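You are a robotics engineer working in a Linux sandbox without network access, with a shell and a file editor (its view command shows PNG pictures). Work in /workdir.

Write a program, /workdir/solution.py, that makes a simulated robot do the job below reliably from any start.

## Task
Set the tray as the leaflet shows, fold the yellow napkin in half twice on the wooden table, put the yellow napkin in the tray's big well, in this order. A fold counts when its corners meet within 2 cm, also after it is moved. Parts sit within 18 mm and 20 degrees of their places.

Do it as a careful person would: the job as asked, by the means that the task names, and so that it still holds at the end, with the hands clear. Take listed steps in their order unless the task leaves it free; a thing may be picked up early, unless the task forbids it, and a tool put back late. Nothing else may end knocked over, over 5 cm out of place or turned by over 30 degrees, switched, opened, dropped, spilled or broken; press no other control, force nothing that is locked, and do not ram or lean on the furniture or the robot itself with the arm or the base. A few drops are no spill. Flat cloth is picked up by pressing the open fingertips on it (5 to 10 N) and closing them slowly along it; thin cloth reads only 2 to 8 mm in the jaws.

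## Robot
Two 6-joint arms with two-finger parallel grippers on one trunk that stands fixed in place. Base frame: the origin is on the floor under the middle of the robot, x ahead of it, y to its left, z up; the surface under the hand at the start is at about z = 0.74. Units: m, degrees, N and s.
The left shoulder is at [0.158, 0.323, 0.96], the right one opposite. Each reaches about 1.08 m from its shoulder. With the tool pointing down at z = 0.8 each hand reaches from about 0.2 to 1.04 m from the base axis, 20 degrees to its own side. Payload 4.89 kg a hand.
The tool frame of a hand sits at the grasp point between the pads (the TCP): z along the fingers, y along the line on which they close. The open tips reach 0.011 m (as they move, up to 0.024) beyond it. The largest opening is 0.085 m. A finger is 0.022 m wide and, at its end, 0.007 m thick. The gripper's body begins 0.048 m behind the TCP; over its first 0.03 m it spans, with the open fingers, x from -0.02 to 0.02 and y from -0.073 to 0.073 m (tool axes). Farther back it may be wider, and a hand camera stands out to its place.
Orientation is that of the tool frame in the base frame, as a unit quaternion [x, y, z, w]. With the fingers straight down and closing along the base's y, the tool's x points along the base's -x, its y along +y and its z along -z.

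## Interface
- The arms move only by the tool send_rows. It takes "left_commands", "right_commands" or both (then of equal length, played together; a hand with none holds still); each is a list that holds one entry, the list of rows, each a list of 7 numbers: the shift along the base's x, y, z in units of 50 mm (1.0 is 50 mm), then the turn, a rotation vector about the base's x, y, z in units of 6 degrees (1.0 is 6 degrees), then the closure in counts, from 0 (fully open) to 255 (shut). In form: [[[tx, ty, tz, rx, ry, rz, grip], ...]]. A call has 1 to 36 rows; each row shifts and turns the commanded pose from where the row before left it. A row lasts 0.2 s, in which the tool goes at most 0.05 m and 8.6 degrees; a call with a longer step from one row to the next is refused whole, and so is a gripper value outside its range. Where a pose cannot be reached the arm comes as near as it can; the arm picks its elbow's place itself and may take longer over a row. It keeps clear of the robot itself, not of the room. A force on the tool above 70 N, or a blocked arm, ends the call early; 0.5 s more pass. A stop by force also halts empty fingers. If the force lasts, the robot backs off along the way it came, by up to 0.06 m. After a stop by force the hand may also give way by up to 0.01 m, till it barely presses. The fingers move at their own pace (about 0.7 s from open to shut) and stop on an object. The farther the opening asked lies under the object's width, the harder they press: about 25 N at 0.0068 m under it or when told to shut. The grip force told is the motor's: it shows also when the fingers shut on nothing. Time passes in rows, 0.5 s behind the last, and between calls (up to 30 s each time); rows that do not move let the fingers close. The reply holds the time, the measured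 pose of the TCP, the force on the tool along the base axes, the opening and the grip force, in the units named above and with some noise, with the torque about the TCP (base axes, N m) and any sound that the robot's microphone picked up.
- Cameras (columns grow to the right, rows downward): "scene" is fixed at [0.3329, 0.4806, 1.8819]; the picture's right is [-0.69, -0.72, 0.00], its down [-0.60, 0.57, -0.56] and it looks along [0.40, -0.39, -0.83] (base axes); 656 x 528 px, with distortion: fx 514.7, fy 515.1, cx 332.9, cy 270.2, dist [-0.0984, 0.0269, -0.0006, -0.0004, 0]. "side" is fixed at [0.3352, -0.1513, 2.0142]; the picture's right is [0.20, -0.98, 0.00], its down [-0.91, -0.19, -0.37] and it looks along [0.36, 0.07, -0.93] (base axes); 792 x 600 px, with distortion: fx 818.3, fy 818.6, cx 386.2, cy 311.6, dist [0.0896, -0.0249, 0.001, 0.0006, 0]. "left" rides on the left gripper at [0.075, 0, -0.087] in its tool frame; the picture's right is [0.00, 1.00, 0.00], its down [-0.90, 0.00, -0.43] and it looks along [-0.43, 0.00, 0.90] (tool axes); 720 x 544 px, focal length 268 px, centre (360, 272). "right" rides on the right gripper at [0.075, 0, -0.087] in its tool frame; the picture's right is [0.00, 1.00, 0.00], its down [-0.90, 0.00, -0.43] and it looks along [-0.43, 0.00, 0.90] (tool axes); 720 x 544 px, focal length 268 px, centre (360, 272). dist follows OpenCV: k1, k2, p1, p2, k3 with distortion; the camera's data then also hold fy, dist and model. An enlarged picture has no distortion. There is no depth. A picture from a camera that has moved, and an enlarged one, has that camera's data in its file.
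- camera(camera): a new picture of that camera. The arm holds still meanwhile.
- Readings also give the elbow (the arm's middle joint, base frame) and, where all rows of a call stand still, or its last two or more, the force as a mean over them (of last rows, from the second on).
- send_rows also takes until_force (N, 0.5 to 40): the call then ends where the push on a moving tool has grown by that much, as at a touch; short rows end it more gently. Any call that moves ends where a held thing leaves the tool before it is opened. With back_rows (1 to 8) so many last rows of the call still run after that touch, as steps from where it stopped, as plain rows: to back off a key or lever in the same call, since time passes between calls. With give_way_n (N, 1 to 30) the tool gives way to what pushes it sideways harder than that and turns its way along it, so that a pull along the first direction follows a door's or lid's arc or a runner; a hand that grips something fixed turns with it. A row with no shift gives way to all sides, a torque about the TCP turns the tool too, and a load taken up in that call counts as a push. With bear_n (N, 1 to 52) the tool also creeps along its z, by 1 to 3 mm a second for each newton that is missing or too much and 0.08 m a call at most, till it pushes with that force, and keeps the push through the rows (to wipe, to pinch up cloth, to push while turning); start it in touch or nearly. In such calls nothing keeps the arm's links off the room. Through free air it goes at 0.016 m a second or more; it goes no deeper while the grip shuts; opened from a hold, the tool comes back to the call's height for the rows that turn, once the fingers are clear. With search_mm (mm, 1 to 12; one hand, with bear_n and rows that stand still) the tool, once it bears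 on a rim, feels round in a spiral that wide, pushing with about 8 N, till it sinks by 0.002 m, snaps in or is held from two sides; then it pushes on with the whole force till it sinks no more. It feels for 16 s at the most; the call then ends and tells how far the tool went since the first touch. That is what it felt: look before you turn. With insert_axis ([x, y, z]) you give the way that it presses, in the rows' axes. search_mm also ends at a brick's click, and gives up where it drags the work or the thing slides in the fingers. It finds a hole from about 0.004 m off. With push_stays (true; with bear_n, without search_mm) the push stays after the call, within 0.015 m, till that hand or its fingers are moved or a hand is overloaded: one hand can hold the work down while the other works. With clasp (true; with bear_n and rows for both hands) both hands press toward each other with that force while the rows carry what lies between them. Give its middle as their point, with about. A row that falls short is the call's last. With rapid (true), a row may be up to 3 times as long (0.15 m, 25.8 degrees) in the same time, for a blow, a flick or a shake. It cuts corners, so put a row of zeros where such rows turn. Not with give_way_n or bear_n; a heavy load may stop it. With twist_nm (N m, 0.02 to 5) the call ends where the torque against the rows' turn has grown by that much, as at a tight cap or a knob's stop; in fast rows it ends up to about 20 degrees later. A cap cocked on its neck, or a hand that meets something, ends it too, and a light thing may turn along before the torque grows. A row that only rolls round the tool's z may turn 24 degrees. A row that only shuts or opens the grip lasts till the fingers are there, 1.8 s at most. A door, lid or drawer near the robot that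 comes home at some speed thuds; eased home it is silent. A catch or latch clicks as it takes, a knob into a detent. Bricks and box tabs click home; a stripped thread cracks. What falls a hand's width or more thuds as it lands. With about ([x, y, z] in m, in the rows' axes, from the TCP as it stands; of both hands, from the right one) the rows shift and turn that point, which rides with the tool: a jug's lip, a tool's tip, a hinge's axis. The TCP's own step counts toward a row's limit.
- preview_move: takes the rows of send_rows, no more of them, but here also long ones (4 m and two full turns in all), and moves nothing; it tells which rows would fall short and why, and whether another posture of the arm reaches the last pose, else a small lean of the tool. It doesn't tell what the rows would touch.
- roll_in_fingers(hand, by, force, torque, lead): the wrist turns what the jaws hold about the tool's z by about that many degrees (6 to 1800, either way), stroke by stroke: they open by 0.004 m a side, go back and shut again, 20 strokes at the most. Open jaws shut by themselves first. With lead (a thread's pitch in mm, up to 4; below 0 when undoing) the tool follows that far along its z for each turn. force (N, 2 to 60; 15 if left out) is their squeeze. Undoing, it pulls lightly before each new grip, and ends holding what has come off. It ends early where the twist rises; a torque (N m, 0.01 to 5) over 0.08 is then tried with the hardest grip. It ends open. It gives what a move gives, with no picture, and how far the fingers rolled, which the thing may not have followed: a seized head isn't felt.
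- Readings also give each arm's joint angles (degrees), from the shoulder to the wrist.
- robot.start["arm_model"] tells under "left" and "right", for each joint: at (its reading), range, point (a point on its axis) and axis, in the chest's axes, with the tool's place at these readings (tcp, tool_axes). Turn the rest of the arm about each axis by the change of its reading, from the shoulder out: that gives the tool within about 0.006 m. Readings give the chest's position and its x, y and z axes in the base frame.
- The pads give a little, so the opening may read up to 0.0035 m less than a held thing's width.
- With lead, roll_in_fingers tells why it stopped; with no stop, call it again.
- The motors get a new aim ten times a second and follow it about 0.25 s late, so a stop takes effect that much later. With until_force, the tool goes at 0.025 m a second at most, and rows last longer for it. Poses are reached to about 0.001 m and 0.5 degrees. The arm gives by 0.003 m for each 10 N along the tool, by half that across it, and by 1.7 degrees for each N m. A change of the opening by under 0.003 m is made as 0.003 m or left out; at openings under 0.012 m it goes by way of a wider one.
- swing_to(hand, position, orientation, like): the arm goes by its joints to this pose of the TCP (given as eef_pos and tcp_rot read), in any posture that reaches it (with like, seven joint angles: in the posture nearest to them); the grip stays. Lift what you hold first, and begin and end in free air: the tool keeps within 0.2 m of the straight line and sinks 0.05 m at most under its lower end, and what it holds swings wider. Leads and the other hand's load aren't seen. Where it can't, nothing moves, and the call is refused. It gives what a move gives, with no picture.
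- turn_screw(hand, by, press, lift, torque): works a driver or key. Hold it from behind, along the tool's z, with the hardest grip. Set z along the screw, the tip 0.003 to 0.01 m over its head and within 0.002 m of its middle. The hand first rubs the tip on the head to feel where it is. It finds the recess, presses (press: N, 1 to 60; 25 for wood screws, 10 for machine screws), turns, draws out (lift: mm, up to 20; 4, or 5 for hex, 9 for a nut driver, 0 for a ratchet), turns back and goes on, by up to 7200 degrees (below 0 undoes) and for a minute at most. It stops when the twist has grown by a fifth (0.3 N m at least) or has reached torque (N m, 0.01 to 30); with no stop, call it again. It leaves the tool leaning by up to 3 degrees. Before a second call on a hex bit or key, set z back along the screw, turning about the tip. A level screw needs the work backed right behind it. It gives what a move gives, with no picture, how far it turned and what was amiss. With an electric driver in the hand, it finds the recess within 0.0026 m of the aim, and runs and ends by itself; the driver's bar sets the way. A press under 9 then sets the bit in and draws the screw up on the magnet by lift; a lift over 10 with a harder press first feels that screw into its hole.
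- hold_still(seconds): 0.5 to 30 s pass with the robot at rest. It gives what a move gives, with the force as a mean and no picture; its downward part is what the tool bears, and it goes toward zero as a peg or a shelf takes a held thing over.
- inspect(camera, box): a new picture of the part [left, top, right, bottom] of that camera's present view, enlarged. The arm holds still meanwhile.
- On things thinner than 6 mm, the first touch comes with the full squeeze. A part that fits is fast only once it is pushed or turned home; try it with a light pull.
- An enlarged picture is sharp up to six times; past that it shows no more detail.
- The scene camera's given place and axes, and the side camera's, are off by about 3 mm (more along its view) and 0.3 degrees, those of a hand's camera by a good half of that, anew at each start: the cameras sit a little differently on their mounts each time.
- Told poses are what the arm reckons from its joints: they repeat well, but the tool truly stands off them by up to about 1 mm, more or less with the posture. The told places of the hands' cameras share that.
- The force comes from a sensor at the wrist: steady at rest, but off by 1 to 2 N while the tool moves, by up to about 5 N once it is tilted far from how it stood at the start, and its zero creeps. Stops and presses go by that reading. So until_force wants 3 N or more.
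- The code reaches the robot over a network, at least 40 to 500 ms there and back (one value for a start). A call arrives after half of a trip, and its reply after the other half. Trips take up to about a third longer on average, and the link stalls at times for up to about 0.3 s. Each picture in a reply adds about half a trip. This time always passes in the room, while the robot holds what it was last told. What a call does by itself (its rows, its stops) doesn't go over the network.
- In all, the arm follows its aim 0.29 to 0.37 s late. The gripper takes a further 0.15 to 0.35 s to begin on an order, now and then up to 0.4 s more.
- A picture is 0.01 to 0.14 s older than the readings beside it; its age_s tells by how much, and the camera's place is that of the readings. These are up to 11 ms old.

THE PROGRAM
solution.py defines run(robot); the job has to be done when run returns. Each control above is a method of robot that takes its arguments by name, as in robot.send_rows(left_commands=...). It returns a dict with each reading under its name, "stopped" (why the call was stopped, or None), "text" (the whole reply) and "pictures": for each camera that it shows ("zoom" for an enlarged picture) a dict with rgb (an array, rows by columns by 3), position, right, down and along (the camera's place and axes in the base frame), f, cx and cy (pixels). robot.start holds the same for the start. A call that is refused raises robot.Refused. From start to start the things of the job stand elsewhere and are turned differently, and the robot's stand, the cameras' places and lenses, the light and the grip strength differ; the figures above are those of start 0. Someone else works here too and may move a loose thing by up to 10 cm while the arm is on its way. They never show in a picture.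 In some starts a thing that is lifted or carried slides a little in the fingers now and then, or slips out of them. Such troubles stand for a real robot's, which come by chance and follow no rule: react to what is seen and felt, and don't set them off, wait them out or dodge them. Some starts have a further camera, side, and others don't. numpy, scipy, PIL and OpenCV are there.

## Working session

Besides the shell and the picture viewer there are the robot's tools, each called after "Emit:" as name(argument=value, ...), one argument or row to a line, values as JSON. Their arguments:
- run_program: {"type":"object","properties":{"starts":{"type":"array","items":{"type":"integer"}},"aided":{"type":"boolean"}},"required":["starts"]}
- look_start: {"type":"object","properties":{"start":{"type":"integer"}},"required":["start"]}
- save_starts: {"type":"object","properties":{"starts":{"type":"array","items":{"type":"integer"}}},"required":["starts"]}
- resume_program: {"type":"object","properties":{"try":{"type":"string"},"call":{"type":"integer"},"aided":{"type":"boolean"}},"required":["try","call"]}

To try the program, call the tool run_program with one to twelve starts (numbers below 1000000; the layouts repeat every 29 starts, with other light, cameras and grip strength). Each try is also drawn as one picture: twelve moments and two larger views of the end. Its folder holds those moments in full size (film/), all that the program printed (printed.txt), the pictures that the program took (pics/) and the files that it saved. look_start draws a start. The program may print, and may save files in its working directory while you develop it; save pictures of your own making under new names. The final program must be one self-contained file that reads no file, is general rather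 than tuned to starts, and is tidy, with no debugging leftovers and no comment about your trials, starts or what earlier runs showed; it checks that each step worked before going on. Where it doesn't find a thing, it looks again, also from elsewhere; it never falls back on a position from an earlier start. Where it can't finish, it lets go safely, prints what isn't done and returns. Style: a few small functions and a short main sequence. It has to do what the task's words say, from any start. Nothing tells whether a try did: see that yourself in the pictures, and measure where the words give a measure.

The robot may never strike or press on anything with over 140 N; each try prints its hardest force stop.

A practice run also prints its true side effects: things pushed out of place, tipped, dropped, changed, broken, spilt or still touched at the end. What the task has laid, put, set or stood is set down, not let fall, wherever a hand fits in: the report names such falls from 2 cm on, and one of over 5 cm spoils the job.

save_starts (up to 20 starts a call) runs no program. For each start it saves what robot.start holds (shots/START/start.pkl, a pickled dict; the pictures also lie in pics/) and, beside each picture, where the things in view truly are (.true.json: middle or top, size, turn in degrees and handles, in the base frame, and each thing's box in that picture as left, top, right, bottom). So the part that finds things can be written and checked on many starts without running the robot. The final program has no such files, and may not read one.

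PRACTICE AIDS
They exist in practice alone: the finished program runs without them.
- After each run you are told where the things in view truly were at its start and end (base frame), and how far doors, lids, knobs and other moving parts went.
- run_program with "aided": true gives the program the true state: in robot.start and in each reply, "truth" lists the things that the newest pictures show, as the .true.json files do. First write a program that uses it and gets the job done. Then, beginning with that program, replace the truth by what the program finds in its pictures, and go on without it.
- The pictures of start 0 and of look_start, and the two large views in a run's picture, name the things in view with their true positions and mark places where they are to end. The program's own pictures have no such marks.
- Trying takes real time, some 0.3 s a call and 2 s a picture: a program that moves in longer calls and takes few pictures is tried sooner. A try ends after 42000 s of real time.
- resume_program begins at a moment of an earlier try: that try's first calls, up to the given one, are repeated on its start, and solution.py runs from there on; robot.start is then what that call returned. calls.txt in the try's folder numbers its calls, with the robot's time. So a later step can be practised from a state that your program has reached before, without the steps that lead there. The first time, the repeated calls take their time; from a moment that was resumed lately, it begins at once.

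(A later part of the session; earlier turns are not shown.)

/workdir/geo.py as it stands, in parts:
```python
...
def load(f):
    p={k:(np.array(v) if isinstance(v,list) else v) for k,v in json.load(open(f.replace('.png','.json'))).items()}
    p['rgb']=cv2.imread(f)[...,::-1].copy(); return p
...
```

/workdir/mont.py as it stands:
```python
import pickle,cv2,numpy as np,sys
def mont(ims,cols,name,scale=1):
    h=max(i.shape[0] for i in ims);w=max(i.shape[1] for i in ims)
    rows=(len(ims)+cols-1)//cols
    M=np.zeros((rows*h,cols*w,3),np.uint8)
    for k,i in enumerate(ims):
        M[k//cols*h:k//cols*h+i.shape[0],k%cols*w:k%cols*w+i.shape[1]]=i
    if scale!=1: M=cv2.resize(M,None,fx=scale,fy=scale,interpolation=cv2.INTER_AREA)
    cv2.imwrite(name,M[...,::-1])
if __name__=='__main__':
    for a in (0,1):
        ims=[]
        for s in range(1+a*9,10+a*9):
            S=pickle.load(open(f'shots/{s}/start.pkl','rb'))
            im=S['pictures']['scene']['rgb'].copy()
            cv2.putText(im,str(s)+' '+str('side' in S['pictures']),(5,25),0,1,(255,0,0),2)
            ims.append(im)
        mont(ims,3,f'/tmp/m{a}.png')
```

View /tmp/a.png

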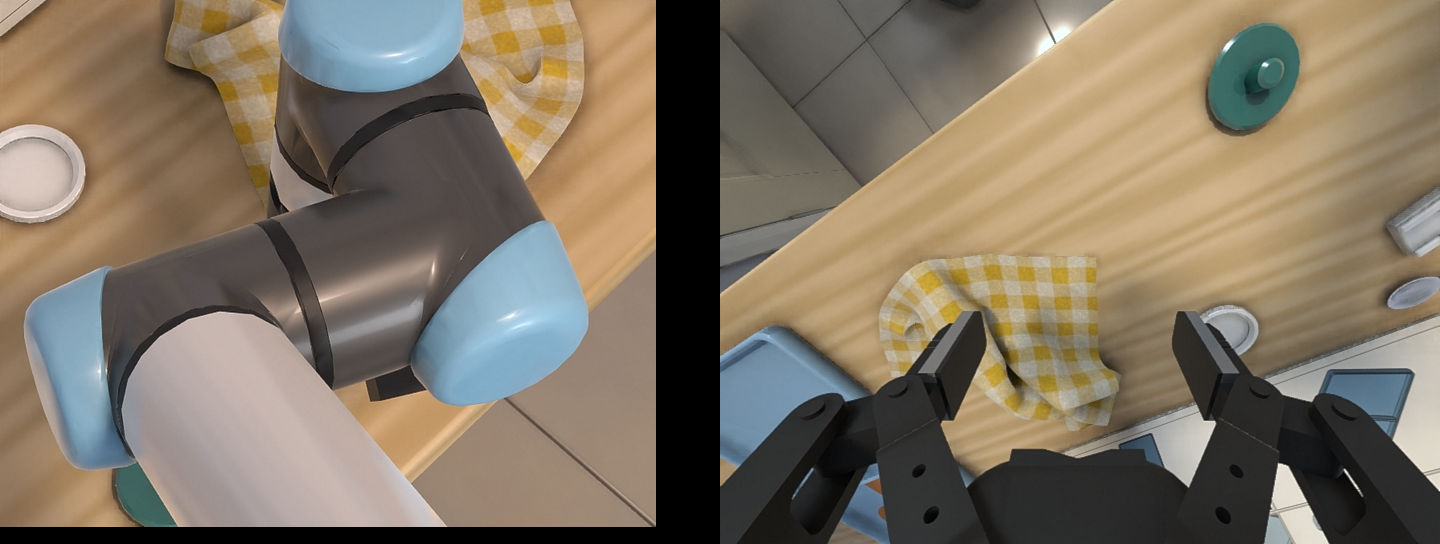

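```bash
cd /workdir; cat > dev/core.py <<'E'
import cv2
import numpy as np
from scipy.spatial.transform import Rotation

HANDS = ("left", "right")
UP = np.array([0.0, 0.0, 1.0])
TABLE_Z = 0.74
OPEN = 0.085


class Trouble(Exception):
    """A step that cannot be finished."""


def unit(angle):
    return np.array([np.cos(np.radians(angle)), np.sin(np.radians(angle))])


def bearing(vector):
    return float(np.degrees(np.arctan2(vector[1], vector[0])))


def wrap(angle, period=360.0):
    return (angle + period / 2) % period - period / 2


def norm(vector):
    return np.linalg.norm(vector, axis=-1)


# A pose is [x, y, z, yaw, lean x, lean y]: the hand looks toward yaw and closes across it,
# and its fingers point away from straight down by the lean vector (degrees).

def rotation(pose):
    lean = Rotation.from_rotvec([pose[5], -pose[4], 0.0], degrees=True)
    return lean * Rotation.from_euler("z", pose[3], degrees=True) * Rotation.from_quat([0, 1, 0, 0])


def shifted(pose, dz=0.0, dxy=(0.0, 0.0)):
    return pose + np.array([*dxy, dz, 0.0, 0.0, 0.0])


def tip_length(width):
    """How far the fingertips reach beyond the TCP at this opening."""
    return np.sqrt(0.057 ** 2 - (width / 2 - 0.0055) ** 2) - 0.0325


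def tip_pose(xy, z, yaw, lean, width):
    """The pose that has the fingertips round xy with their lowest corner at height z."""
    pose = np.array([*xy, z, yaw, *lean], float)
    x, y, along = rotation(pose).as_matrix().T
    pose[:2] -= (tip_length(width) - 0.005) * along[:2]
    pose[2] += -tip_length(width) * along[2] + 0.011 * abs(x[2]) + (width / 2 + 0.007) * abs(y[2])
    return pose


class Arms:
    """Moves the two arms and keeps their newest readings."""

    def __init__(self, robot):
        self.robot, self.reply = robot, robot.start
        self.model = robot.start.get("arm_model")
        self.base = {"left": np.array([0.06, 0.42]), "right": np.array([0.06, -0.42])}
        self.opening = {h: self.width(h) for h in HANDS}

    def width(self, hand):
        return self.reply[hand + "_gripper_width"]

    def force(self, hand):
        return np.array(self.reply[hand + "_ft_force"])

    def outward(self, hand, xy):
        return bearing(np.asarray(xy)[:2] - self.base[hand])

    def pose(self, hand):
        place, turn = self.reply[hand + "_eef_pos"], Rotation.from_quat(self.reply[hand + "_tcp_rot"])
        along = turn.apply(UP)
        lean = along[:2] / max(norm(along[:2]), 1e-9) * np.degrees(np.arccos(np.clip(-along[2], -1, 1)))
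        spin = Rotation.from_rotvec([-lean[1], lean[0], 0.0], degrees=True) * turn
        return np.array([*place, bearing(spin.apply([-1, 0, 0])), *lean])

    def _wrist(self, hand, pose):
        """The arm's bearing and its stretch from the shoulder to the first wrist joint."""
        along = rotation(pose).apply(UP)
        wrist = pose[:3] - 0.242 * along - [*self.base[hand], 0.96]
        side = np.degrees(np.arcsin(min(1.0, 0.134 / norm(wrist[:2]))))
        pan = bearing(wrist) + (side if hand == "left" else -side)
        out = np.array([-along[2], along[:2] @ unit(pan)])
        return pan, norm([wrist[:2] @ unit(pan), wrist[2]] - 0.1 * out / norm(out))

    def reaches(self, hand, pose):
        pan, stretch = self._wrist(hand, pose)
        return 0.25 < stretch < 0.808 and abs(wrap(pose[3] - pan)) < 160

    def _unwound(self, hand, pose):
        pan = self._wrist(hand, pose)[0]
        return np.array([*pose[:3], pan + wrap(pose[3] - pan), *pose[4:]])

    def send(self, rows, **options):
        """Plays the rows; returns why they were stopped, or None."""
        for first in range(0, len(next(iter(rows.values()))), 36):
            commands = {h + "_commands": [np.array(r[first:first + 36], float).tolist()] for h, r in rows.items()}
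            self.reply = self.robot.send_rows(**commands, **options)
            if self.reply["stopped"]:
                if 'as much as was asked' not in self.reply["stopped"]: print('STOP', self.reply["time_s"], self.reply["stopped"])
                break
        return self.reply["stopped"]

    def _closure(self, width):
        return float(np.clip(255 * (1 - width / OPEN), 0, 255))

    def move(self, ways, speed=0.22, opening=None, **options):
        """Takes each hand through its list of poses, the hands in step."""
        if opening is not None:
            self.opening.update({h: opening for h in ways})
        ways = {h: np.array([self._unwound(h, p) for p in [self.pose(h), *way]]) for h, way in ways.items()}
        legs = np.abs([np.diff(way, axis=0) for way in ways.values()])
        need = np.maximum(norm(legs[..., :3]) / (0.2 * speed), (legs[..., 3] + norm(legs[..., 4:])) / 8.2).max(0)
        marks = np.concatenate([[0], np.cumsum(np.maximum(np.ceil(need), 1))])
        rows = {}
        for hand, way in ways.items():
            poses = np.array([np.interp(np.arange(marks[-1] + 1), marks, column) for column in way.T]).T
            rows[hand] = [[*(b[:3] - a[:3]) / 0.05, *(rotation(b) * rotation(a).inv()).as_rotvec(degrees=True) / 6,
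                           self._closure(self.opening[hand])] for a, b in zip(poses, poses[1:])]
        return self.send(rows, **options)

    def jaws(self, hands, width, steps=1, **options):
        """Brings the fingers to this opening, in so many steps."""
        rows = {h: [[0] * 6 + [self._closure(w)] for w in np.linspace(self.width(h), width, steps + 1)[1:]] for h in hands}
        self.opening.update({h: width for h in hands})
        return self.send(rows, **options)

    def picture(self, camera):
        self.shot = self.robot.camera(camera=camera)
        return self.shot["pictures"][camera]
E
cat > dev/e2.py <<'E'

import pickle
NAMES = dict(saucer='small saucer', glass='small pudding glass', pot='crumb pot', rest='spoon rest', lid='crumb pot lid', spoon='red sundae spoon')
# radius, height, grip width, pre-opening, tip height
PARTS = dict(saucer=(.03, .009, .06, .08, .0015), glass=(.028, .068, .056, .08, .016), pot=(.027, .035, .054, .078, .008),
             rest=(.033, .013, .056, .076, .003), lid=(.027, .026, .016, .04, .014), spoon=(.07, .012, .014, .034, .005))
def hand_spheres(w):
    e = tip_length(w)
    s = [(0, 0, -.085, .04), (0, 0, -.13, .045), (0, 0, -.18, .05), (0, 0, -.24, .06), (.08, 0, -.095, .03)]
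    for k in (1, -1):
        s += [(0, k * (w / 2 + .002), e - .008, .011), (0, k * (w / 2 + .008), e - .035, .015), (0, k * (w / 4 + .032), -.04, .018), (0, k * .053, -.065, .02)]
    return np.array(s)
class Job:
    def __init__(s, robot):
        s.a = Arms(robot); s.T = {}; s.log = []
        s.take(robot.start)
        t = s.T['serving tray']; s.o = np.array(t['centre'][:2]); s.yaw = t['yaw'] + 90
    def take(s, r):
        for t in r['truth']: s.T[t['name']] = t
    def snap(s, cam, tag):
        p = s.a.picture(cam); s.take(s.a.shot)
        s.log.append(dict(tag=tag, cam=cam, pic=p, truth=s.a.shot['truth'], width=s.a.width(cam) if cam in HANDS else 0))
    def at(s, f, l): return s.o + f * unit(s.yaw) + l * unit(s.yaw + 90)
    def where(s, n):
        t = s.T[NAMES[n]]; c = np.array(t['centre'][:2])
        if n == 'spoon': c = c - .012 * unit(t['yaw'])
        return c, t['yaw'], t['foot_top_z'][0]
    def clearance(s, pose, w, skip):
        S = hand_spheres(w); P = pose[:3] + rotation(pose).apply(S[:, :3]); best = .03
        for n in PARTS:
            if n in skip: continue
            c, y, z = s.where(n); r, h = PARTS[n][:2]
            for cc, rr in ([(c + k * unit(y), .014) for k in (-.05, -.025, 0, .025, .05, .07)] if n == 'spoon' else [(c, r)]):
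                d = np.hypot(np.maximum(norm(P[:, :2] - cc) - rr, 0), np.maximum(P[:, 2] - z - h, 0)) - S[:, 3]
                best = min(best, d.min())
        return best
    def options(s, n, hand, c, y, z, pitches, skip):
        r, h, w, pre, tz = PARTS[n]; out = s.a.outward(hand, c); res = []
        yaws = [y, y + 180] if n == 'spoon' else [y + 90, y - 90] if n == 'rest' else out + np.arange(-90, 91, 15)
        for yaw in yaws:
            for pitch in pitches:
                for roll in (0, 10, -10, 18, -18):
                    p = tip_pose(c, z + tz, yaw, pitch * unit(yaw) + roll * unit(yaw + 90), w)
                    if s.a.reaches(hand, p) and s.a.reaches(hand, shifted(p, .02)):
                        res.append((abs(pitch) + 4 * abs(roll) + .05 * abs(wrap(yaw - out)) + 2000 * max(0, .012 - s.clearance(p, pre, skip)), pitch, roll, wrap(yaw - y), p))
        return sorted(res, key=lambda r: r[0])
    def hover(s, hand, p, dz=.1):
        q = shifted(p, dz)
        while not s.a.reaches(hand, q): q = shifted(q, 0, -.005 * unit(s.a.outward(hand, q)))
        return q
    def travel(s, hand, q, opening=None, speed=.22):
        p = s.a.pose(hand); z = max(q[2], min(p[2], .88), .86)
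        def lane(p):
            p = shifted(p, z - p[2]); f = (p[:2] - s.o) @ unit(s.yaw)
            return shifted(p, 0, -max(0, f - .04) * unit(s.yaw))
        way = [s.hover(hand, p, max(0, z - p[2])), lane(p), lane(q), q] if norm(p[:2] - q[:2]) > .15 else [s.hover(hand, p, max(0, z - p[2])), q]
        return s.a.move({hand: way}, speed=speed, opening=opening)
    def park(s, hand):
        q = np.array([.45, .5, .98, 0, 0, 0]) if hand == 'left' else np.array([*s.at(-.17, -.02), .98, s.yaw, 0, 0])
        if norm(s.a.pose(hand)[:3] - q[:3]) > .02: s.travel(hand, q)
    def carry(s, n, hand, g, put, fine):
        r, h, w, pre, tz = PARTS[n]; a = s.a
        if fine is not None or hand == 'left': s.park('left' if hand == 'right' else 'right')
        c0 = s.where(n)[0]
        s.travel(hand, s.hover(hand, g), pre); s.snap(hand, 'pre_' + n)
        if norm(s.where(n)[0] - c0) > .003:
            print('moved', n); return False
        a.move({hand: [s.hover(hand, g, .05), g]}, speed=.12)
        a.jaws([hand], 0.); print(n, hand, 'grip', a.width(hand), a.force(hand), g.round(3)); s.snap(hand, 'grip_' + n)
        st = a.move({hand: [s.hover(hand, g, .03), s.hover(hand, g, .11)]}, speed=.12) or s.travel(hand, s.hover(hand, put, .11 if n != 'lid' else .07), speed=.18)
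        s.snap(hand, 'held_' + n); print('held', a.width(hand), s.T[NAMES[n]])
        if st: return False
        a.move({hand: [s.hover(hand, put, .05), shifted(put, .006)]}, speed=.12)
        st = a.move({hand: [shifted(put, -.006)]}, speed=.015, until_force=3.5)
        print('down', bool(st), (a.pose(hand) - put).round(4), a.force(hand))
        a.jaws([hand], min(pre, w + .016))
        a.move({hand: [s.hover(hand, put, .04), s.hover(hand, put, .1)]}, speed=.15); s.snap(hand, 'put_' + n); print('put', s.T[NAMES[n]])
        return True
    def set(s, n, c1, y1, z1):
        r, h, w, pre, tz = PARTS[n]
        for attempt in range(5):
            c, y, z = s.where(n); best = None
            for cost, pitch, roll, rel, g in s.options(n, 'right', c, y, z, (0,) if n == 'spoon' else (0, 10, 20), [n])[:12]:
                if roll or cost > 35: continue
                yaw = y1 + rel if n == 'spoon' else s.yaw
                put = tip_pose(c1, z1 + tz, yaw, pitch * unit(yaw), w)
                if s.a.reaches('right', shifted(put, .02)): best = g, put; break
            if best:
                if s.carry(n, 'right', *best, True): return
                continue
            cost, hand, pitch, roll, rel, g = min(((o[0], hand, *o[1:]) for hand in HANDS for o in s.options(n, hand, c, y, z, (0, 10, 20, 26, 32), [n])[:1]), key=lambda r: r[0])
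            nap = np.array(s.T['yellow napkin']['centre'][:2]); spots = []
            for f in np.arange(-.16, .1, .02):
                for l in np.arange(.3, .9, .02):
                    q = s.at(f, l)
                    free = min([norm(q - s.where(m)[0]) - PARTS[m][0] for m in PARTS if m != n] + [norm(q - nap) - .13]) - r
                    if free > .02 and norm(q - s.a.base[hand]) < .9: spots.append((max(norm(q - s.a.base['right']) - .9, 0) - min(free, .05), tuple(q)))
            q = np.array(min(spots)[1]); yaw = s.a.outward('right', q)
            if n == 'spoon' and abs(rel) > 90: yaw = yaw
            s.carry(n, hand, g, tip_pose(q, TABLE_Z + tz, yaw, pitch * unit(yaw), w), None)
def run(robot):
    j = Job(robot); a = j.a
    try:
        j.park('left')
        for hand, f, l, pitch in (('right', -.08, 0, 0), ('right', -.14, .33, 10), ('left', -.14, .66, 10)):
            if hand == 'left':
                if j.yaw < -20: hand = 'right'
                else: j.park('right')
            a.move({hand: [j.hover(hand, np.array([*j.at(f, l), 1.03, j.yaw, *(pitch * unit(j.yaw))]), 0)]}); j.snap(hand, 'survey')
        print({k: v for k, v in j.T.items() if 'leaf' in k})
        F = .745
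        j.set('saucer', j.at(.13, .05), 0, F)
        j.set('glass', j.where('saucer')[0], 0, F + .004)
        j.set('pot', j.at(.13, -.05), 0, F)
        j.set('rest', j.at(.067, 0), j.yaw + 90, F)
        j.set('lid', j.where('pot')[0], 0, F + .031)
        j.set('spoon', j.at(.067, -.006), j.yaw - 90, F + .007)
        j.park('right'); j.snap('right', 'end')
    finally:
        pickle.dump(j.log, open('log.pkl', 'wb'))
E
cat dev/core.py dev/e2.py > solution.py
```

```text
(no output)
```

Emit:
run_program(
  starts=[0,3],
  aided=true,
)

```text
start 0: the program ran to its end; ended at 265 s after 134 calls; force stops 0; side effects: none; picture: runs/004_start0/film.png
truly, at the start (base frame, m): small saucer middle [0.862, 0.045, 0.745], turned 106.0 degrees; small pudding glass middle [0.929, 0.396, 0.774], turned 19.0 degrees; crumb pot middle [0.743, 0.264, 0.757], turned -49.0 degrees; spoon rest middle [0.832, 0.219, 0.746], turned -71.0 degrees; crumb pot lid middle [0.679, 0.119, 0.753], turned -175.0 degrees; red sundae spoon middle [0.897, 0.249, 0.746], turned -88.0 degrees; yellow napkin middle [0.794, -0.132, 0.757], its own corners [[0.835, -0.115, 0.741], [0.862, -0.163, 0.75], [0.75, -0.274, 0.741], [0.737, -0.022, 0.742]], 34% lying open; wooden table top [0.898, -0.095, 0.74], turned -90.0 degrees; tray's big well top [0.753, -0.42, 0.745], turned -90.0 degrees; serving tray middle [0.825, -0.42, 0.749], turned -90.0 degrees
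truly, at the end (base frame, m): small saucer middle [0.955, -0.37, 0.749], turned 76.0 degrees; small pudding glass middle [0.955, -0.371, 0.783], turned 27.0 degrees; crumb pot middle [0.955, -0.47, 0.762], turned -94.0 degrees; spoon rest middle [0.892, -0.42, 0.751], turned -90.0 degrees; crumb pot lid middle [0.955, -0.47, 0.787], turned 144.0 degrees; red sundae spoon middle [0.893, -0.437, 0.76], turned -90.0 degrees; yellow napkin middle [0.794, -0.132, 0.757], its own corners [[0.835, -0.115, 0.741], [0.862, -0.163, 0.75], [0.75, -0.274, 0.741], [0.737, -0.022, 0.742]], 34% lying open; wooden table top [0.898, -0.095, 0.74], turned -90.0 degrees; tray's big well top [0.753, -0.42, 0.745], turned -90.0 degrees; serving tray middle [0.825, -0.42, 0.749], turned -90.0 degrees
 -0.47, 0.762], 'size': [0.054, 0.054, 0.035], 'yaw': -94.0, 'tilt': 0, 'foot_top_z': [0.745, 0.78]}
rest left grip 0.0561 [0.1 0.3 0.7] [ 0.832  0.219  0.763 19.     0.     0.   ]
held 0.0561 {'name': 'spoon rest', 'centre': [0.665, 0.24, 0.856], 'size': [0.056, 0.036, 0.013], 'yaw': -43.0, 'tilt': 0, 'foot_top_z': [0.849, 0.862]}
down True [ 0.0003  0.0002  0.0004 -0.0996  0.      0.    ] [ 0.4 -0.4  0.9]
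put {'name': 'spoon rest', 'centre': [0.665, 0.241, 0.746], 'size': [0.056, 0.036, 0.013], 'yaw': -43.0, 'tilt': 0, 'foot_top_z': [0.74, 0.753]}
rest right grip 0.0561 [-0.1  0.5  0. ] [ 0.665  0.241  0.763 47.     0.     0.   ]
held 0.0561 {'name': 'spoon rest', 'centre': [0.891, -0.421, 0.862], 'size': [0.056, 0.036, 0.013], 'yaw': -90.0, 'tilt': 0, 'foot_top_z': [0.856, 0.869]}
down True [ 6.000e-04 -1.000e-04 -6.000e-04  1.146e-01  0.000e+00  0.000e+00] [-0.3  0.1  0.4]
put {'name': 'spoon rest', 'centre': [0.892, -0.42, 0.751], 'size': [0.056, 0.036, 0.013], 'yaw': -90.0, 'tilt': 0, 'foot_top_z': [0.745, 0.758]}
lid right grip 0.0135 [-0.1  0.4 -0.3] [ 0.679  0.119  0.778 41.048  0.     0.   ]
held 0.0135 {'name': 'crumb pot lid', 'centre': [0.954, -0.47, 0.86], 'size': [0.054, 0.054, 0.026], 'yaw': 144.0, 'tilt': 0, 'foot_top_z': [0.846, 0.873]}
down True [ 1.000e-04  1.000e-04 -2.600e-03  1.146e-01  0.000e+00  0.000e+00] [-0.1  0.   0. ]
put {'name': 'crumb pot lid', 'centre': [0.955, -0.47, 0.787], 'size': [0.054, 0.054, 0.026], 'yaw': 144.0, 'tilt': 0, 'foot_top_z': [0.774, 0.8]}
spoon left grip 0.0141 [-0.5 -0.2  2.6] [  0.897   0.261   0.769 -88.      0.      0.   ]
held 0.0141 {'name': 'red sundae spoon', 'centre': [0.674, 0.108, 0.857], 'size': [0.141, 0.028, 0.012], 'yaw': 40.0, 'tilt': 0, 'foot_top_z': [0.85, 0.863]}
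down True [ 5.000e-04 -2.000e-04 -8.000e-04  7.060e-02 -7.980e-02  2.149e-01] [0.2 0.3 1. ]
put {'name': 'red sundae spoon', 'centre': [0.675, 0.108, 0.746], 'size': [0.141, 0.028, 0.012], 'yaw': 41.0, 'tilt': 0, 'foot_top_z': [0.74, 0.752]}
spoon right grip 0.0141 [ 0.2  0.3 -0.1] [ 0.666  0.1    0.769 41.     0.     0.   ]
held 0.0141 {'name': 'red sundae spoon', 'centre': [0.892, -0.437, 0.868], 'size': [0.141, 0.028, 0.012], 'yaw': -90.0, 'tilt': 0, 'foot_top_z': [0.862, 0.874]}
down True [ 6.000e-04  1.000e-04  1.700e-03  0.000e+00  0.000e+00 -1.621e-01] [-0.4  0.3  1. ]
put {'name': 'red sundae spoon', 'centre': [0.893, -0.437, 0.76], 'size': [0.141, 0.028, 0.012], 'yaw': -90.0, 'tilt': 0, 'foot_top_z': [0.754, 0.766]}

start 3: the program ran to its end; ended at 168 s after 87 calls; force stops 0; side effects: none; picture: runs/004_start3/film.png
truly, at the start (base frame, m): small saucer middle [0.73, -0.432, 0.745], turned 133.0 degrees; small pudding glass middle [0.66, -0.305, 0.774], turned -24.0 degrees; crumb pot middle [0.832, -0.166, 0.757], turned 35.0 degrees; spoon rest middle [0.767, -0.337, 0.746], turned 125.0 degrees; crumb pot lid middle [0.992, -0.219, 0.753], turned -2.0 degrees; red sundae spoon middle [0.909, -0.345, 0.746], turned 11.0 degrees; yellow napkin middle [0.563, -0.476, 0.755], its own corners [[0.618, -0.477, 0.741], [0.591, -0.556, 0.752], [0.496, -0.557, 0.741], [0.567, -0.34, 0.741]], 36% lying open; wooden table top [0.674, -0.595, 0.74], turned -135.0 degrees; tray's big well top [0.342, -0.723, 0.745], turned -135.0 degrees; serving tray middle [0.393, -0.774, 0.749], turned -135.0 degrees; tray leaflet middle [0.842, -0.678, 0.873], turned -135.0 degrees
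truly, at the end (base frame, m): small saucer middle [0.52, -0.83, 0.749], turned 87.0 degrees; small pudding glass middle [0.52, -0.829, 0.783], turned -80.0 degrees; crumb pot middle [0.822, -0.158, 0.766], turned 21.0 degrees; spoon rest middle [0.44, -0.822, 0.751], turned 45.0 degrees; crumb pot lid middle [0.823, -0.158, 0.805], turned -59.0 degrees; red sundae spoon middle [0.428, -0.833, 0.76], turned -135.0 degrees; yellow napkin middle [0.563, -0.476, 0.755], its own corners [[0.618, -0.477, 0.741], [0.591, -0.556, 0.752], [0.496, -0.557, 0.741], [0.567, -0.34, 0.741]], 36% lying open; wooden table top [0.674, -0.595, 0.74], turned -135.0 degrees; tray's big well top [0.342, -0.723, 0.745], turned -135.0 degrees; serving tray middle [0.393, -0.774, 0.749], turned -135.0 degrees
', 'centre': [0.52, -0.83, 0.75], 'size': [0.06, 0.06, 0.009], 'yaw': 87.0, 'tilt': 0, 'foot_top_z': [0.745, 0.754]}
glass right grip 0.0553 [-0.1  0.3 -0.1] [ 0.66  -0.305  0.776 10.85   0.     0.   ]
held 0.0553 {'name': 'small pudding glass', 'centre': [0.52, -0.83, 0.892], 'size': [0.056, 0.056, 0.068], 'yaw': -80.0, 'tilt': 0, 'foot_top_z': [0.858, 0.926]}
down True [ 0.0006  0.0003  0.0002 -0.0282 -0.0439 -0.1058] [-0.5 -0.2 -1.7]
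put {'name': 'small pudding glass', 'centre': [0.52, -0.829, 0.783], 'size': [0.056, 0.056, 0.068], 'yaw': -80.0, 'tilt': 0, 'foot_top_z': [0.749, 0.817]}
pot right grip 0.0 [ 0.6 -8.1 27.3] [ 0.832 -0.166  0.768 18.212  0.     0.   ]
held 0.0 {'name': 'crumb pot', 'centre': [0.822, -0.158, 0.767], 'size': [0.054, 0.054, 0.035], 'yaw': 21.0, 'tilt': 90, 'foot_top_z': [0.734, 0.8]}
down True [-3.000e-04 -1.000e-04 -4.200e-03 -3.895e-01 -1.941e-01 -1.671e-01] [-0.3 -0.2  0.3]
put {'name': 'crumb pot', 'centre': [0.822, -0.158, 0.767], 'size': [0.054, 0.054, 0.035], 'yaw': 21.0, 'tilt': 90, 'foot_top_z': [0.734, 0.8]}
rest right grip 0.056 [-0.1  0.   0.4] [ 0.767 -0.337  0.763 35.     0.     0.   ]
held 0.056 {'name': 'spoon rest', 'centre': [0.441, -0.822, 0.862], 'size': [0.056, 0.036, 0.013], 'yaw': 45.0, 'tilt': 0, 'foot_top_z': [0.855, 0.868]}
down True [ 1.000e-04 -1.000e-04 -2.000e-04 -2.820e-02  1.497e-01  6.200e-02] [-0.1  0.   1.2]
put {'name': 'spoon rest', 'centre': [0.44, -0.821, 0.751], 'size': [0.056, 0.036, 0.013], 'yaw': 45.0, 'tilt': 0, 'foot_top_z': [0.745, 0.758]}
lid right grip 0.0137 [-0.8 -0.6  0. ] [ 0.989 -0.22   0.78  12.17   9.775  2.108]
held 0.0137 {'name': 'crumb pot lid', 'centre': [0.822, -0.158, 0.86], 'size': [0.054, 0.054, 0.026], 'yaw': -59.0, 'tilt': 1, 'foot_top_z': [0.846, 0.873]}
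down True [ 5.000e-04  4.000e-04  1.530e-02 -2.486e-01  5.826e-01 -2.218e-01] [-0.2 -0.2  0.6]
put {'name': 'crumb pot lid', 'centre': [0.823, -0.158, 0.805], 'size': [0.054, 0.054, 0.026], 'yaw': -59.0, 'tilt': 0, 'foot_top_z': [0.792, 0.818]}
spoon right grip 0.014 [-0.4  0.2  0.3] [ 0.897 -0.347  0.769 11.     0.     0.   ]
held 0.014 {'name': 'red sundae spoon', 'centre': [0.428, -0.834, 0.869], 'size': [0.141, 0.028, 0.012], 'yaw': -135.0, 'tilt': 0, 'foot_top_z': [0.863, 0.875]}
down True [ 0.0004 -0.0004  0.0013 -0.0776 -0.0183 -0.2556] [-0.1  0.6  1.2]
put {'name': 'red sundae spoon', 'centre': [0.428, -0.833, 0.76], 'size': [0.141, 0.028, 0.012], 'yaw': -135.0, 'tilt': 0, 'foot_top_z': [0.754, 0.766]}
```

```bash
cd /workdir; for d in $(ls -d runs/* | tail -2); do ls $d; cat $d/printed.txt | cut -c1-300; done
```

```text
calls.txt
film
film.png
log.pkl
pics
printed.txt
solution.py
{'tray leaflet': {'name': 'tray leaflet', 'centre': [1.037, 0.015, 0.873], 'size': [0.42, 0.193, 0.265], 'yaw': -89.0, 'tilt': 0, 'foot_top_z': [0.74, 1.005]}}
saucer right grip 0.0585 [ 0.4 -0.6  0.1] [ 0.86   0.044  0.762 30.105  8.651  5.016]
held 0.0585 {'name': 'small saucer', 'centre': [0.954, -0.37, 0.859], 'size': [0.06, 0.06, 0.009], 'yaw': 75.0, 'tilt': 0, 'foot_top_z': [0.855, 0.864]}
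down True [ 2.000e-04  0.000e+00  6.000e-04  2.301e-01  9.850e-02 -9.450e-02] [ 0.2 -0.5 -0.4]
put {'name': 'small saucer', 'centre': [0.955, -0.37, 0.75], 'size': [0.06, 0.06, 0.009], 'yaw': 76.0, 'tilt': 0, 'foot_top_z': [0.745, 0.754]}
glass left grip 0.0555 [0.2 0.5 0.4] [ 0.929  0.396  0.776 -1.582  0.     0.   ]
held 0.0549 {'name': 'small pudding glass', 'centre': [0.785, 0.08, 0.886], 'size': [0.056, 0.056, 0.068], 'yaw': 61.0, 'tilt': 0, 'foot_top_z': [0.852, 0.92]}
down True [ 0.0003 -0.0003 -0.0018  0.1021 -0.1436  0.0753] [ 0.1  0.1 -1.3]
put {'name': 'small pudding glass', 'centre': [0.786, 0.08, 0.774], 'size': [0.056, 0.056, 0.068], 'yaw': 61.0, 'tilt': 0, 'foot_top_z': [0.74, 0.808]}
glass right grip 0.0549 [-0.7  0.   0.3] [ 0.786  0.08   0.776 34.555  0.     0.   ]
held 0.0549 {'name': 'small pudding glass', 'centre': [0.955, -0.371, 0.893], 'size': [0.056, 0.056, 0.068], 'yaw': 27.0, 'tilt': 0, 'foot_top_z': [0.859, 0.927]}
down True [ 1.000e-04 -7.000e-04 -3.000e-04  2.292e-01 -2.299e-01  3.433e-01] [-0.3  0.3 -2. ]
put {'name': 'small pudding glass', 'centre': [0.955, -0.371, 0.783], 'size': [0.056, 0.056, 0.068], 'yaw': 27.0, 'tilt': 0, 'foot_top_z': [0.749, 0.817]}
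pot right grip 0.054 [ 0.5 -0.8  0.4] [ 0.739  0.26   0.771 45.042 14.132 14.152]
held 0.054 {'name': 'crumb pot', 'centre': [0.957, -0.47, 0.874], 'size': [0.054, 0.054, 0.035], 'yaw': -94.0, 'tilt': 0, 'foot_top_z': [0.856, 0.892]}
down True [-1.000e-04  3.000e-04 -3.000e-04  2.327e-01 -1.897e-01 -7.500e-02] [ 0.5 -1.  -0.8]
put {'name': 'crumb pot', 'centre': [0.955, -0.47, 0.762], 'size': [0.054, 0.054, 0.035], 'yaw': -94.0, 'tilt': 0, 'foot_top_z': [0.745, 0.78]}
rest left grip 0.0561 [0.1 0.3 0.7] [ 0.832  0.219  0.763 19.     0.     0.   ]
held 0.0561 {'name': 'spoon rest', 'centre': [0.665, 0.24, 0.856], 'size': [0.056, 0.036, 0.013], 'yaw': -43.0, 'tilt': 0, 'foot_top_z': [0.849, 0.862]}
down True [ 0.0003  0.0002  0.0004 -0.0996  0.      0.    ] [ 0.4 -0.4  0.9]
put {'name': 'spoon rest', 'centre': [0.665, 0.241, 0.746], 'size': [0.056, 0.036, 0.013], 'yaw': -43.0, 'tilt': 0, 'foot_top_z': [0.74, 0.753]}
rest right grip 0.0561 [-0.1  0.5  0. ] [ 0.665  0.241  0.763 47.     0.     0.   ]
held 0.0561 {'name': 'spoon rest', 'centre': [0.891, -0.421, 0.862], 'size': [0.056, 0.036, 0.013], 'yaw': -90.0, 'tilt': 0, 'foot_top_z': [0.856, 0.869]}
down True [ 6.000e-04 -1.000e-04 -6.000e-04  1.146e-01  0.000e+00  0.000e+00] [-0.3  0.1  0.4]
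put {'name': 'spoon rest', 'centre': [0.892, -0.42, 0.751], 'size': [0.056, 0.036, 0.013], 'yaw': -90.0, 'tilt': 0, 'foot_top_z': [0.745, 0.758]}
lid right grip 0.0135 [-0.1  0.4 -0.3] [ 0.679  0.119  0.778 41.048  0.     0.   ]
held 0.0135 {'name': 'crumb pot lid', 'centre': [0.954, -0.47, 0.86], 'size': [0.054, 0.054, 0.026], 'yaw': 144.0, 'tilt': 0, 'foot_top_z': [0.846, 0.873]}
down True [ 1.000e-04  1.000e-04 -2.600e-03  1.146e-01  0.000e+00  0.000e+00] [-0.1  0.   0. ]
put {'name': 'crumb pot lid', 'centre': [0.955, -0.47, 0.787], 'size': [0.054, 0.054, 0.026], 'yaw': 144.0, 'tilt': 0, 'foot_top_z': [0.774, 0.8]}
spoon left grip 0.0141 [-0.5 -0.2  2.6] [  0.897   0.261   0.769 -88.      0.      0.   ]
held 0.0141 {'name': 'red sundae spoon', 'centre': [0.674, 0.108, 0.857], 'size': [0.141, 0.028, 0.012], 'yaw': 40.0, 'tilt': 0, 'foot_top_z': [0.85, 0.863]}
down True [ 5.000e-04 -2.000e-04 -8.000e-04  7.060e-02 -7.980e-02  2.149e-01] [0.2 0.3 1. ]
put {'name': 'red sundae spoon', 'centre': [0.675, 0.108, 0.746], 'size': [0.141, 0.028, 0.012], 'yaw': 41.0, 'tilt': 0, 'foot_top_z': [0.74, 0.752]}
spoon right grip 0.0141 [ 0.2  0.3 -0.1] [ 0.666  0.1    0.769 41.     0.     0.   ]
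held 0.0141 {'name': 'red sundae spoon', 'centre': [0.892, -0.437, 0.868], 'size': [0.141, 0.028, 0.012], 'yaw': -90.0, 'tilt': 0, 'foot_top_z': [0.862, 0.874]}
down True [ 6.000e-04  1.000e-04  1.700e-03  0.000e+00  0.000e+00 -1.621e-01] [-0.4  0.3  1. ]
put {'name': 'red sundae spoon', 'centre': [0.893, -0.437, 0.76], 'size': [0.141, 0.028, 0.012], 'yaw': -90.0, 'tilt': 0, 'foot_top_z': [0.754, 0.766]}
calls.txt
film
film.png
log.pkl
pics
printed.txt
solution.py
{'tray leaflet': {'name': 'tray leaflet', 'centre': [0.842, -0.678, 0.873], 'size': [0.42, 0.193, 0.265], 'yaw': -135.0, 'tilt': 0, 'foot_top_z': [0.74, 1.005]}}
saucer right grip 0.0599 [-0.1 -0.1  0.4] [ 0.73  -0.432  0.76  -1.026  0.     0.   ]
held 0.0599 {'name': 'small saucer', 'centre': [0.521, -0.831, 0.86], 'size': [0.06, 0.06, 0.009], 'yaw': 89.0, 'tilt': 0, 'foot_top_z': [0.855, 0.864]}
down True [-0.0002 -0.0004  0.0002 -0.134   0.0439  0.1058] [-0.7  0.1  1.1]
put {'name': 'small saucer', 'centre': [0.52, -0.83, 0.75], 'size': [0.06, 0.06, 0.009], 'yaw': 87.0, 'tilt': 0, 'foot_top_z': [0.745, 0.754]}
glass right grip 0.0553 [-0.1  0.3 -0.1] [ 0.66  -0.305  0.776 10.85   0.     0.   ]
held 0.0553 {'name': 'small pudding glass', 'centre': [0.52, -0.83, 0.892], 'size': [0.056, 0.056, 0.068], 'yaw': -80.0, 'tilt': 0, 'foot_top_z': [0.858, 0.926]}
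down True [ 0.0006  0.0003  0.0002 -0.0282 -0.0439 -0.1058] [-0.5 -0.2 -1.7]
put {'name': 'small pudding glass', 'centre': [0.52, -0.829, 0.783], 'size': [0.056, 0.056, 0.068], 'yaw': -80.0, 'tilt': 0, 'foot_top_z': [0.749, 0.817]}
pot right grip 0.0 [ 0.6 -8.1 27.3] [ 0.832 -0.166  0.768 18.212  0.     0.   ]
held 0.0 {'name': 'crumb pot', 'centre': [0.822, -0.158, 0.767], 'size': [0.054, 0.054, 0.035], 'yaw': 21.0, 'tilt': 90, 'foot_top_z': [0.734, 0.8]}
down True [-3.000e-04 -1.000e-04 -4.200e-03 -3.895e-01 -1.941e-01 -1.671e-01] [-0.3 -0.2  0.3]
put {'name': 'crumb pot', 'centre': [0.822, -0.158, 0.767], 'size': [0.054, 0.054, 0.035], 'yaw': 21.0, 'tilt': 90, 'foot_top_z': [0.734, 0.8]}
rest right grip 0.056 [-0.1  0.   0.4] [ 0.767 -0.337  0.763 35.     0.     0.   ]
held 0.056 {'name': 'spoon rest', 'centre': [0.441, -0.822, 0.862], 'size': [0.056, 0.036, 0.013], 'yaw': 45.0, 'tilt': 0, 'foot_top_z': [0.855, 0.868]}
down True [ 1.000e-04 -1.000e-04 -2.000e-04 -2.820e-02  1.497e-01  6.200e-02] [-0.1  0.   1.2]
put {'name': 'spoon rest', 'centre': [0.44, -0.821, 0.751], 'size': [0.056, 0.036, 0.013], 'yaw': 45.0, 'tilt': 0, 'foot_top_z': [0.745, 0.758]}
lid right grip 0.0137 [-0.8 -0.6  0. ] [ 0.989 -0.22   0.78  12.17   9.775  2.108]
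held 0.0137 {'name': 'crumb pot lid', 'centre': [0.822, -0.158, 0.86], 'size': [0.054, 0.054, 0.026], 'yaw': -59.0, 'tilt': 1, 'foot_top_z': [0.846, 0.873]}
down True [ 5.000e-04  4.000e-04  1.530e-02 -2.486e-01  5.826e-01 -2.218e-01] [-0.2 -0.2  0.6]
put {'name': 'crumb pot lid', 'centre': [0.823, -0.158, 0.805], 'size': [0.054, 0.054, 0.026], 'yaw': -59.0, 'tilt': 0, 'foot_top_z': [0.792, 0.818]}
spoon right grip 0.014 [-0.4  0.2  0.3] [ 0.897 -0.347  0.769 11.     0.     0.   ]
held 0.014 {'name': 'red sundae spoon', 'centre': [0.428, -0.834, 0.869], 'size': [0.141, 0.028, 0.012], 'yaw': -135.0, 'tilt': 0, 'foot_top_z': [0.863, 0.875]}
down True [ 0.0004 -0.0004  0.0013 -0.0776 -0.0183 -0.2556] [-0.1  0.6  1.2]
put {'name': 'red sundae spoon', 'centre': [0.428, -0.833, 0.76], 'size': [0.141, 0.028, 0.012], 'yaw': -135.0, 'tilt': 0, 'foot_top_z': [0.754, 0.766]}
```

```bash
cd /workdir; python3 - <<'E'
import pickle,cv2
from mont import mont
L=pickle.load(open('runs/004_start3/log.pkl','rb'))
ims=[]
for e in L:
    if 'pot' in e['tag'] or e['tag']=='put_glass':
        print(e['tag'],[ (t['centre'],t['tilt']) for t in e['truth'] if t['name']=='crumb pot'])
        if e['tag'] in('pre_pot','grip_pot'): ims.append(e['pic']['rgb'])
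mont(ims,2,'/tmp/a.png')
E
sed -n 28,42p runs/004_start3/calls.txt
```

```text
put_glass [([0.832, -0.166, 0.757], 0)]
pre_pot [([0.832, -0.166, 0.757], 0)]
grip_pot [([0.82, -0.144, 0.77], 73)]
held_pot [([0.822, -0.158, 0.767], 90)]
put_pot [([0.822, -0.158, 0.767], 90)]
28 54.1 s camera
29 56.2 s send_rows
30 58.0 s send_rows
31 59.8 s send_rows
32 61.5 s send_rows
33 61.8 s camera
34 67.8 s send_rows
35 68.1 s camera
36 70.4 s send_rows
37 72.5 s send_rows
38 72.8 s camera
39 74.9 s send_rows
40 81.4 s send_rows
41 81.7 s camera
42 83.8 s send_rows
```

View /tmp/a.png

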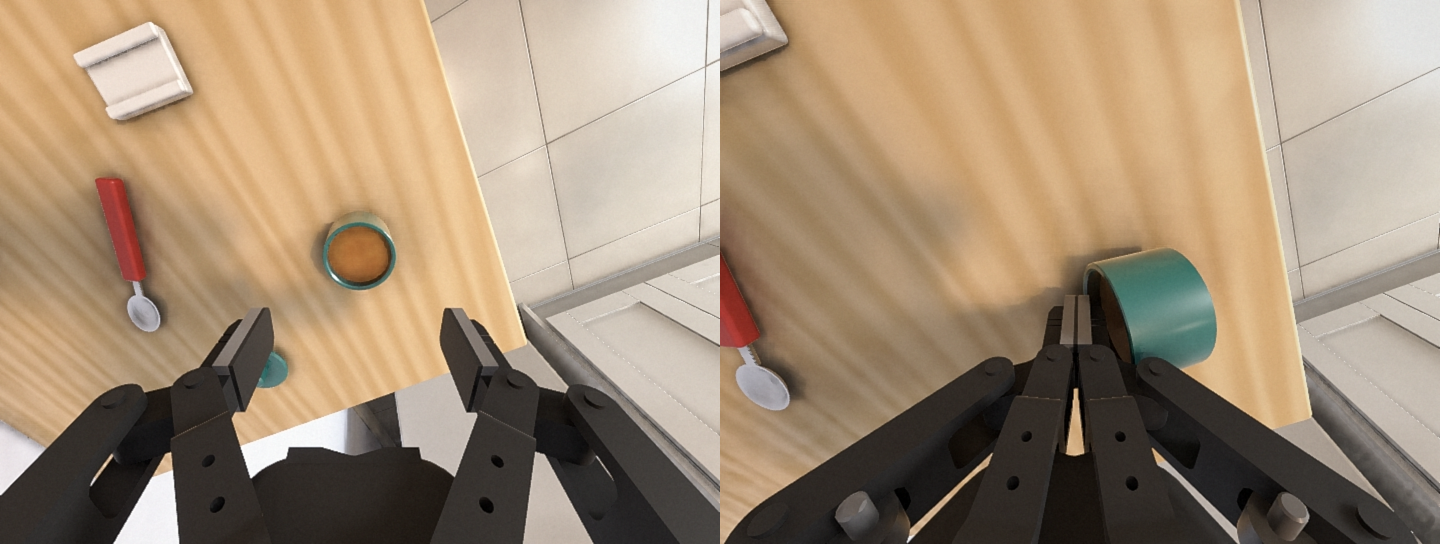

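```bash
cd /workdir; cat > dev/e3.py <<'E'

def run(robot):
    a = Arms(robot); p = a.pose('right')
    for dz in (.02,.04,.06,.08,.1):
        a.move({'right':[shifted(p,-dz)]},speed=.12); a.picture('right')
        print(a.pose('right').round(3), a.force('right'), [(t['centre'],t['tilt']) for t in a.shot['truth'] if t['name']=='crumb pot'])
E
cat dev/core.py dev/e3.py > solution.py
```

```text
(no output)
```

Emit:
resume_program(
  try="004_start3",
  call=35,
  aided=true,
)

```text
start 3: the program ran to its end; ended at 76 s after 10 calls; force stops 0; side effects: st pot is still touched; picture: runs/005_start3/film.png
truly, at the start (base frame, m): small saucer middle [0.73, -0.432, 0.745], turned 133.0 degrees; small pudding glass middle [0.66, -0.305, 0.774], turned -24.0 degrees; crumb pot middle [0.832, -0.166, 0.757], turned 35.0 degrees; spoon rest middle [0.767, -0.337, 0.746], turned 125.0 degrees; crumb pot lid middle [0.992, -0.219, 0.753], turned -2.0 degrees; red sundae spoon middle [0.909, -0.345, 0.746], turned 11.0 degrees; yellow napkin middle [0.563, -0.476, 0.755], its own corners [[0.618, -0.477, 0.741], [0.591, -0.556, 0.752], [0.496, -0.557, 0.741], [0.567, -0.34, 0.741]], 36% lying open; wooden table top [0.674, -0.595, 0.74], turned -135.0 degrees; tray's big well top [0.342, -0.723, 0.745], turned -135.0 degrees; serving tray middle [0.393, -0.774, 0.749], turned -135.0 degrees; tray leaflet middle [0.842, -0.678, 0.873], turned -135.0 degrees
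truly, at the end (base frame, m): small saucer middle [0.52, -0.83, 0.749], turned 87.0 degrees; small pudding glass middle [0.52, -0.829, 0.783], turned -80.0 degrees; crumb pot middle [0.813, -0.122, 0.769], turned 32.0 degrees; spoon rest middle [0.767, -0.337, 0.746], turned 125.0 degrees; crumb pot lid middle [0.992, -0.219, 0.753], turned -2.0 degrees; red sundae spoon middle [0.909, -0.345, 0.746], turned 11.0 degrees; yellow napkin middle [0.563, -0.476, 0.755], its own corners [[0.618, -0.477, 0.741], [0.591, -0.556, 0.752], [0.496, -0.557, 0.741], [0.567, -0.34, 0.741]], 36% lying open; wooden table top [0.674, -0.595, 0.74], turned -135.0 degrees; tray's big well top [0.342, -0.723, 0.745], turned -135.0 degrees
[ 0.832 -0.167  0.848 18.058 -0.149  0.208] [-0.2 -0.3  0.6] [([0.832, -0.166, 0.757], 0)]
[ 0.832 -0.167  0.829 18.058 -0.149  0.208] [-0.1  0.   0.2] [([0.807, -0.111, 0.757], 0)]
[ 0.832 -0.167  0.808 18.058 -0.149  0.208] [0.  0.3 0. ] [([0.807, -0.111, 0.757], 0)]
[ 0.832 -0.167  0.788 18.058 -0.149  0.208] [-1.4 -0.5  2.7] [([0.807, -0.111, 0.758], 0)]
[ 0.832 -0.166  0.772 18.058 -0.144  0.905] [-2.5  1.6  9.3] [([0.813, -0.122, 0.769], 30)]
```

```bash
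cd /workdir; cat > dev/cl.py <<'E'

def nap(a, cam='side', tag=''):
    a.picture(cam)
    for t in a.shot['truth']:
        if 'napkin' in t['name']:
            print(tag, t['own_corners'], t['lies_open'], t['top_z']); return np.array(t['own_corners'])
def zoom(a, cam, c, size, P={}):
    if cam not in P: P[cam] = a.picture(cam)
    p = P[cam]
    d = np.array(c) - p['position']; z = d @ p['along']
    u, v, r = p['f'] * (d @ p['right']) / z + p['cx'], p['f'] * (d @ p['down']) / z + p['cy'], p['f'] * size / 2 / z
    H, W = p['rgb'].shape[:2]
    return a.robot.inspect(camera=cam, box=[int(max(0, u - r * 1.3)), int(max(0, v - r)), int(min(W, u + r * 1.3)), int(min(H, v + r))])
def show(a, h, tag=''):
    print(tag, h, a.pose(h).round(4).tolist(), a.force(h), a.width(h))
def pinch(a, h, xy, yaw, w=.04, lean=(0,0), F=7, steps=8):
    p = tip_pose(xy, TABLE_Z, yaw, lean, w)
    a.move({h: [shifted(p, .07), shifted(p, .012)]}, opening=w)
    a.move({h: [shifted(p, -.004)]}, speed=.02, until_force=4); show(a, h, 'touch')
    a.jaws([h], 0., steps, bear_n=F); show(a, h, 'shut')
E
cat > dev/e4.py <<'E'
def run(robot):
    a = Arms(robot)
    A, B = np.array([.737,-.022]), np.array([.75,-.274])
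    a.move({'left': [np.array([.70,0,.9,-70,0,0])]})
    pinch(a, 'left', A + .026*unit(-70), -70); a.picture('left')
    a.move({'left': [shifted(a.pose('left'), .03)]}, speed=.08); show(a,'left'); nap(a, 'left')
    a.move({'right': [np.array([.72,-.28,.9,100,0,0])]})
    pinch(a, 'right', B + .026*unit(100), 100); a.picture('right')
    a.move({'right': [shifted(a.pose('right'), .03)]}, speed=.08); show(a,'right'); nap(a, 'right')
    L = np.array([.72,.02,1.08,-45,0,0]); R = np.array([.72,-.22,1.08,45,0,0])
    a.move({'left':[L],'right':[R]}, speed=.12); show(a,'left'); show(a,'right'); nap(a,'scene'); zoom(a,'scene',[.72,-.1,.9],.5)
E
cat dev/core.py dev/cl.py dev/e4.py > solution.py
```

```text
(no output)
```

Emit:
resume_program(
  try="004_start0",
  call=134,
  aided=true,
)

```text
start 0: the program ran to its end; ended at 298 s after 18 calls; force stops 0; side effects: napkin is still touched; picture: runs/006_start0/film.png
truly, at the start (base frame, m): small saucer middle [0.862, 0.045, 0.745], turned 106.0 degrees; small pudding glass middle [0.929, 0.396, 0.774], turned 19.0 degrees; crumb pot middle [0.743, 0.264, 0.757], turned -49.0 degrees; spoon rest middle [0.832, 0.219, 0.746], turned -71.0 degrees; crumb pot lid middle [0.679, 0.119, 0.753], turned -175.0 degrees; red sundae spoon middle [0.897, 0.249, 0.746], turned -88.0 degrees; yellow napkin middle [0.794, -0.132, 0.757], its own corners [[0.835, -0.115, 0.741], [0.862, -0.163, 0.75], [0.75, -0.274, 0.741], [0.737, -0.022, 0.742]], 34% lying open; wooden table top [0.898, -0.095, 0.74], turned -90.0 degrees; tray's big well top [0.753, -0.42, 0.745], turned -90.0 degrees; serving tray middle [0.825, -0.42, 0.749], turned -90.0 degrees
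truly, at the end (base frame, m): small saucer middle [0.955, -0.37, 0.749], turned 76.0 degrees; small pudding glass middle [0.955, -0.371, 0.783], turned 27.0 degrees; crumb pot middle [0.955, -0.47, 0.762], turned -94.0 degrees; spoon rest middle [0.892, -0.42, 0.751], turned -90.0 degrees; crumb pot lid middle [0.955, -0.47, 0.787], turned 144.0 degrees; red sundae spoon middle [0.893, -0.437, 0.76], turned -90.0 degrees; yellow napkin middle [0.742, -0.093, 0.938], its own corners [[0.706, 0.03, 0.794], [0.764, -0.232, 0.795], [0.705, -0.234, 1.073], [0.71, 0.04, 1.07]], 15% lying open; wooden table top [0.898, -0.095, 0.74], turned -90.0 degrees; tray's big well top [0.753, -0.42, 0.745], turned -90.0 degrees; tray leaflet middle [1.037, 0.015, 0.873], turned -89.0 degrees; serving tray middle [0.825, -0.42, 0.749], turned -90.0 degrees
touch left [0.7455, -0.0462, 0.7642, -69.7962, 0.0, 0.0] [ 0.1 -0.2  1.9] 0.0399
shut left [0.7462, -0.0465, 0.7656, -69.7962, 0.0656, 0.094] [-0.6  1.1  6.2] 0.0021
 left [0.7453, -0.0469, 0.7921, -69.7962, -0.0284, 0.1596] [0.1 0.4 0.5] 0.0021
 [[0.835, -0.115, 0.741], [0.862, -0.163, 0.75], [0.746, -0.273, 0.741], [0.745, -0.025, 0.781]] 0.32 0.8
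touch right [0.7455, -0.2488, 0.7635, 99.9781, 0.0, 0.0] [0.5 0.7 1.3] 0.0399
shut right [0.7463, -0.2487, 0.7653, 100.1395, 0.1614, 0.0143] [-1.2 -0.1  8.1] 0.0021
 right [0.7459, -0.2484, 0.7914, 99.9781, 0.0, 0.0] [ 0.1  0.1 -0.9] 0.0021
 [[0.835, -0.115, 0.741], [0.862, -0.163, 0.75], [0.749, -0.272, 0.782], [0.745, -0.025, 0.781]] 0.29 0.801
 left [0.7196, 0.0208, 1.0803, -45.0282, 0.3175, -0.1316] [0.3 0.  0.4] 0.0021
 right [0.7194, -0.2201, 1.08, 45.3895, 0.1499, -0.0615] [ 0.   0.4 -0.8] 0.0021
 [[0.712, 0.029, 0.794], [0.765, -0.236, 0.795], [0.705, -0.234, 1.073], [0.71, 0.04, 1.071]] 0.17 1.073
```

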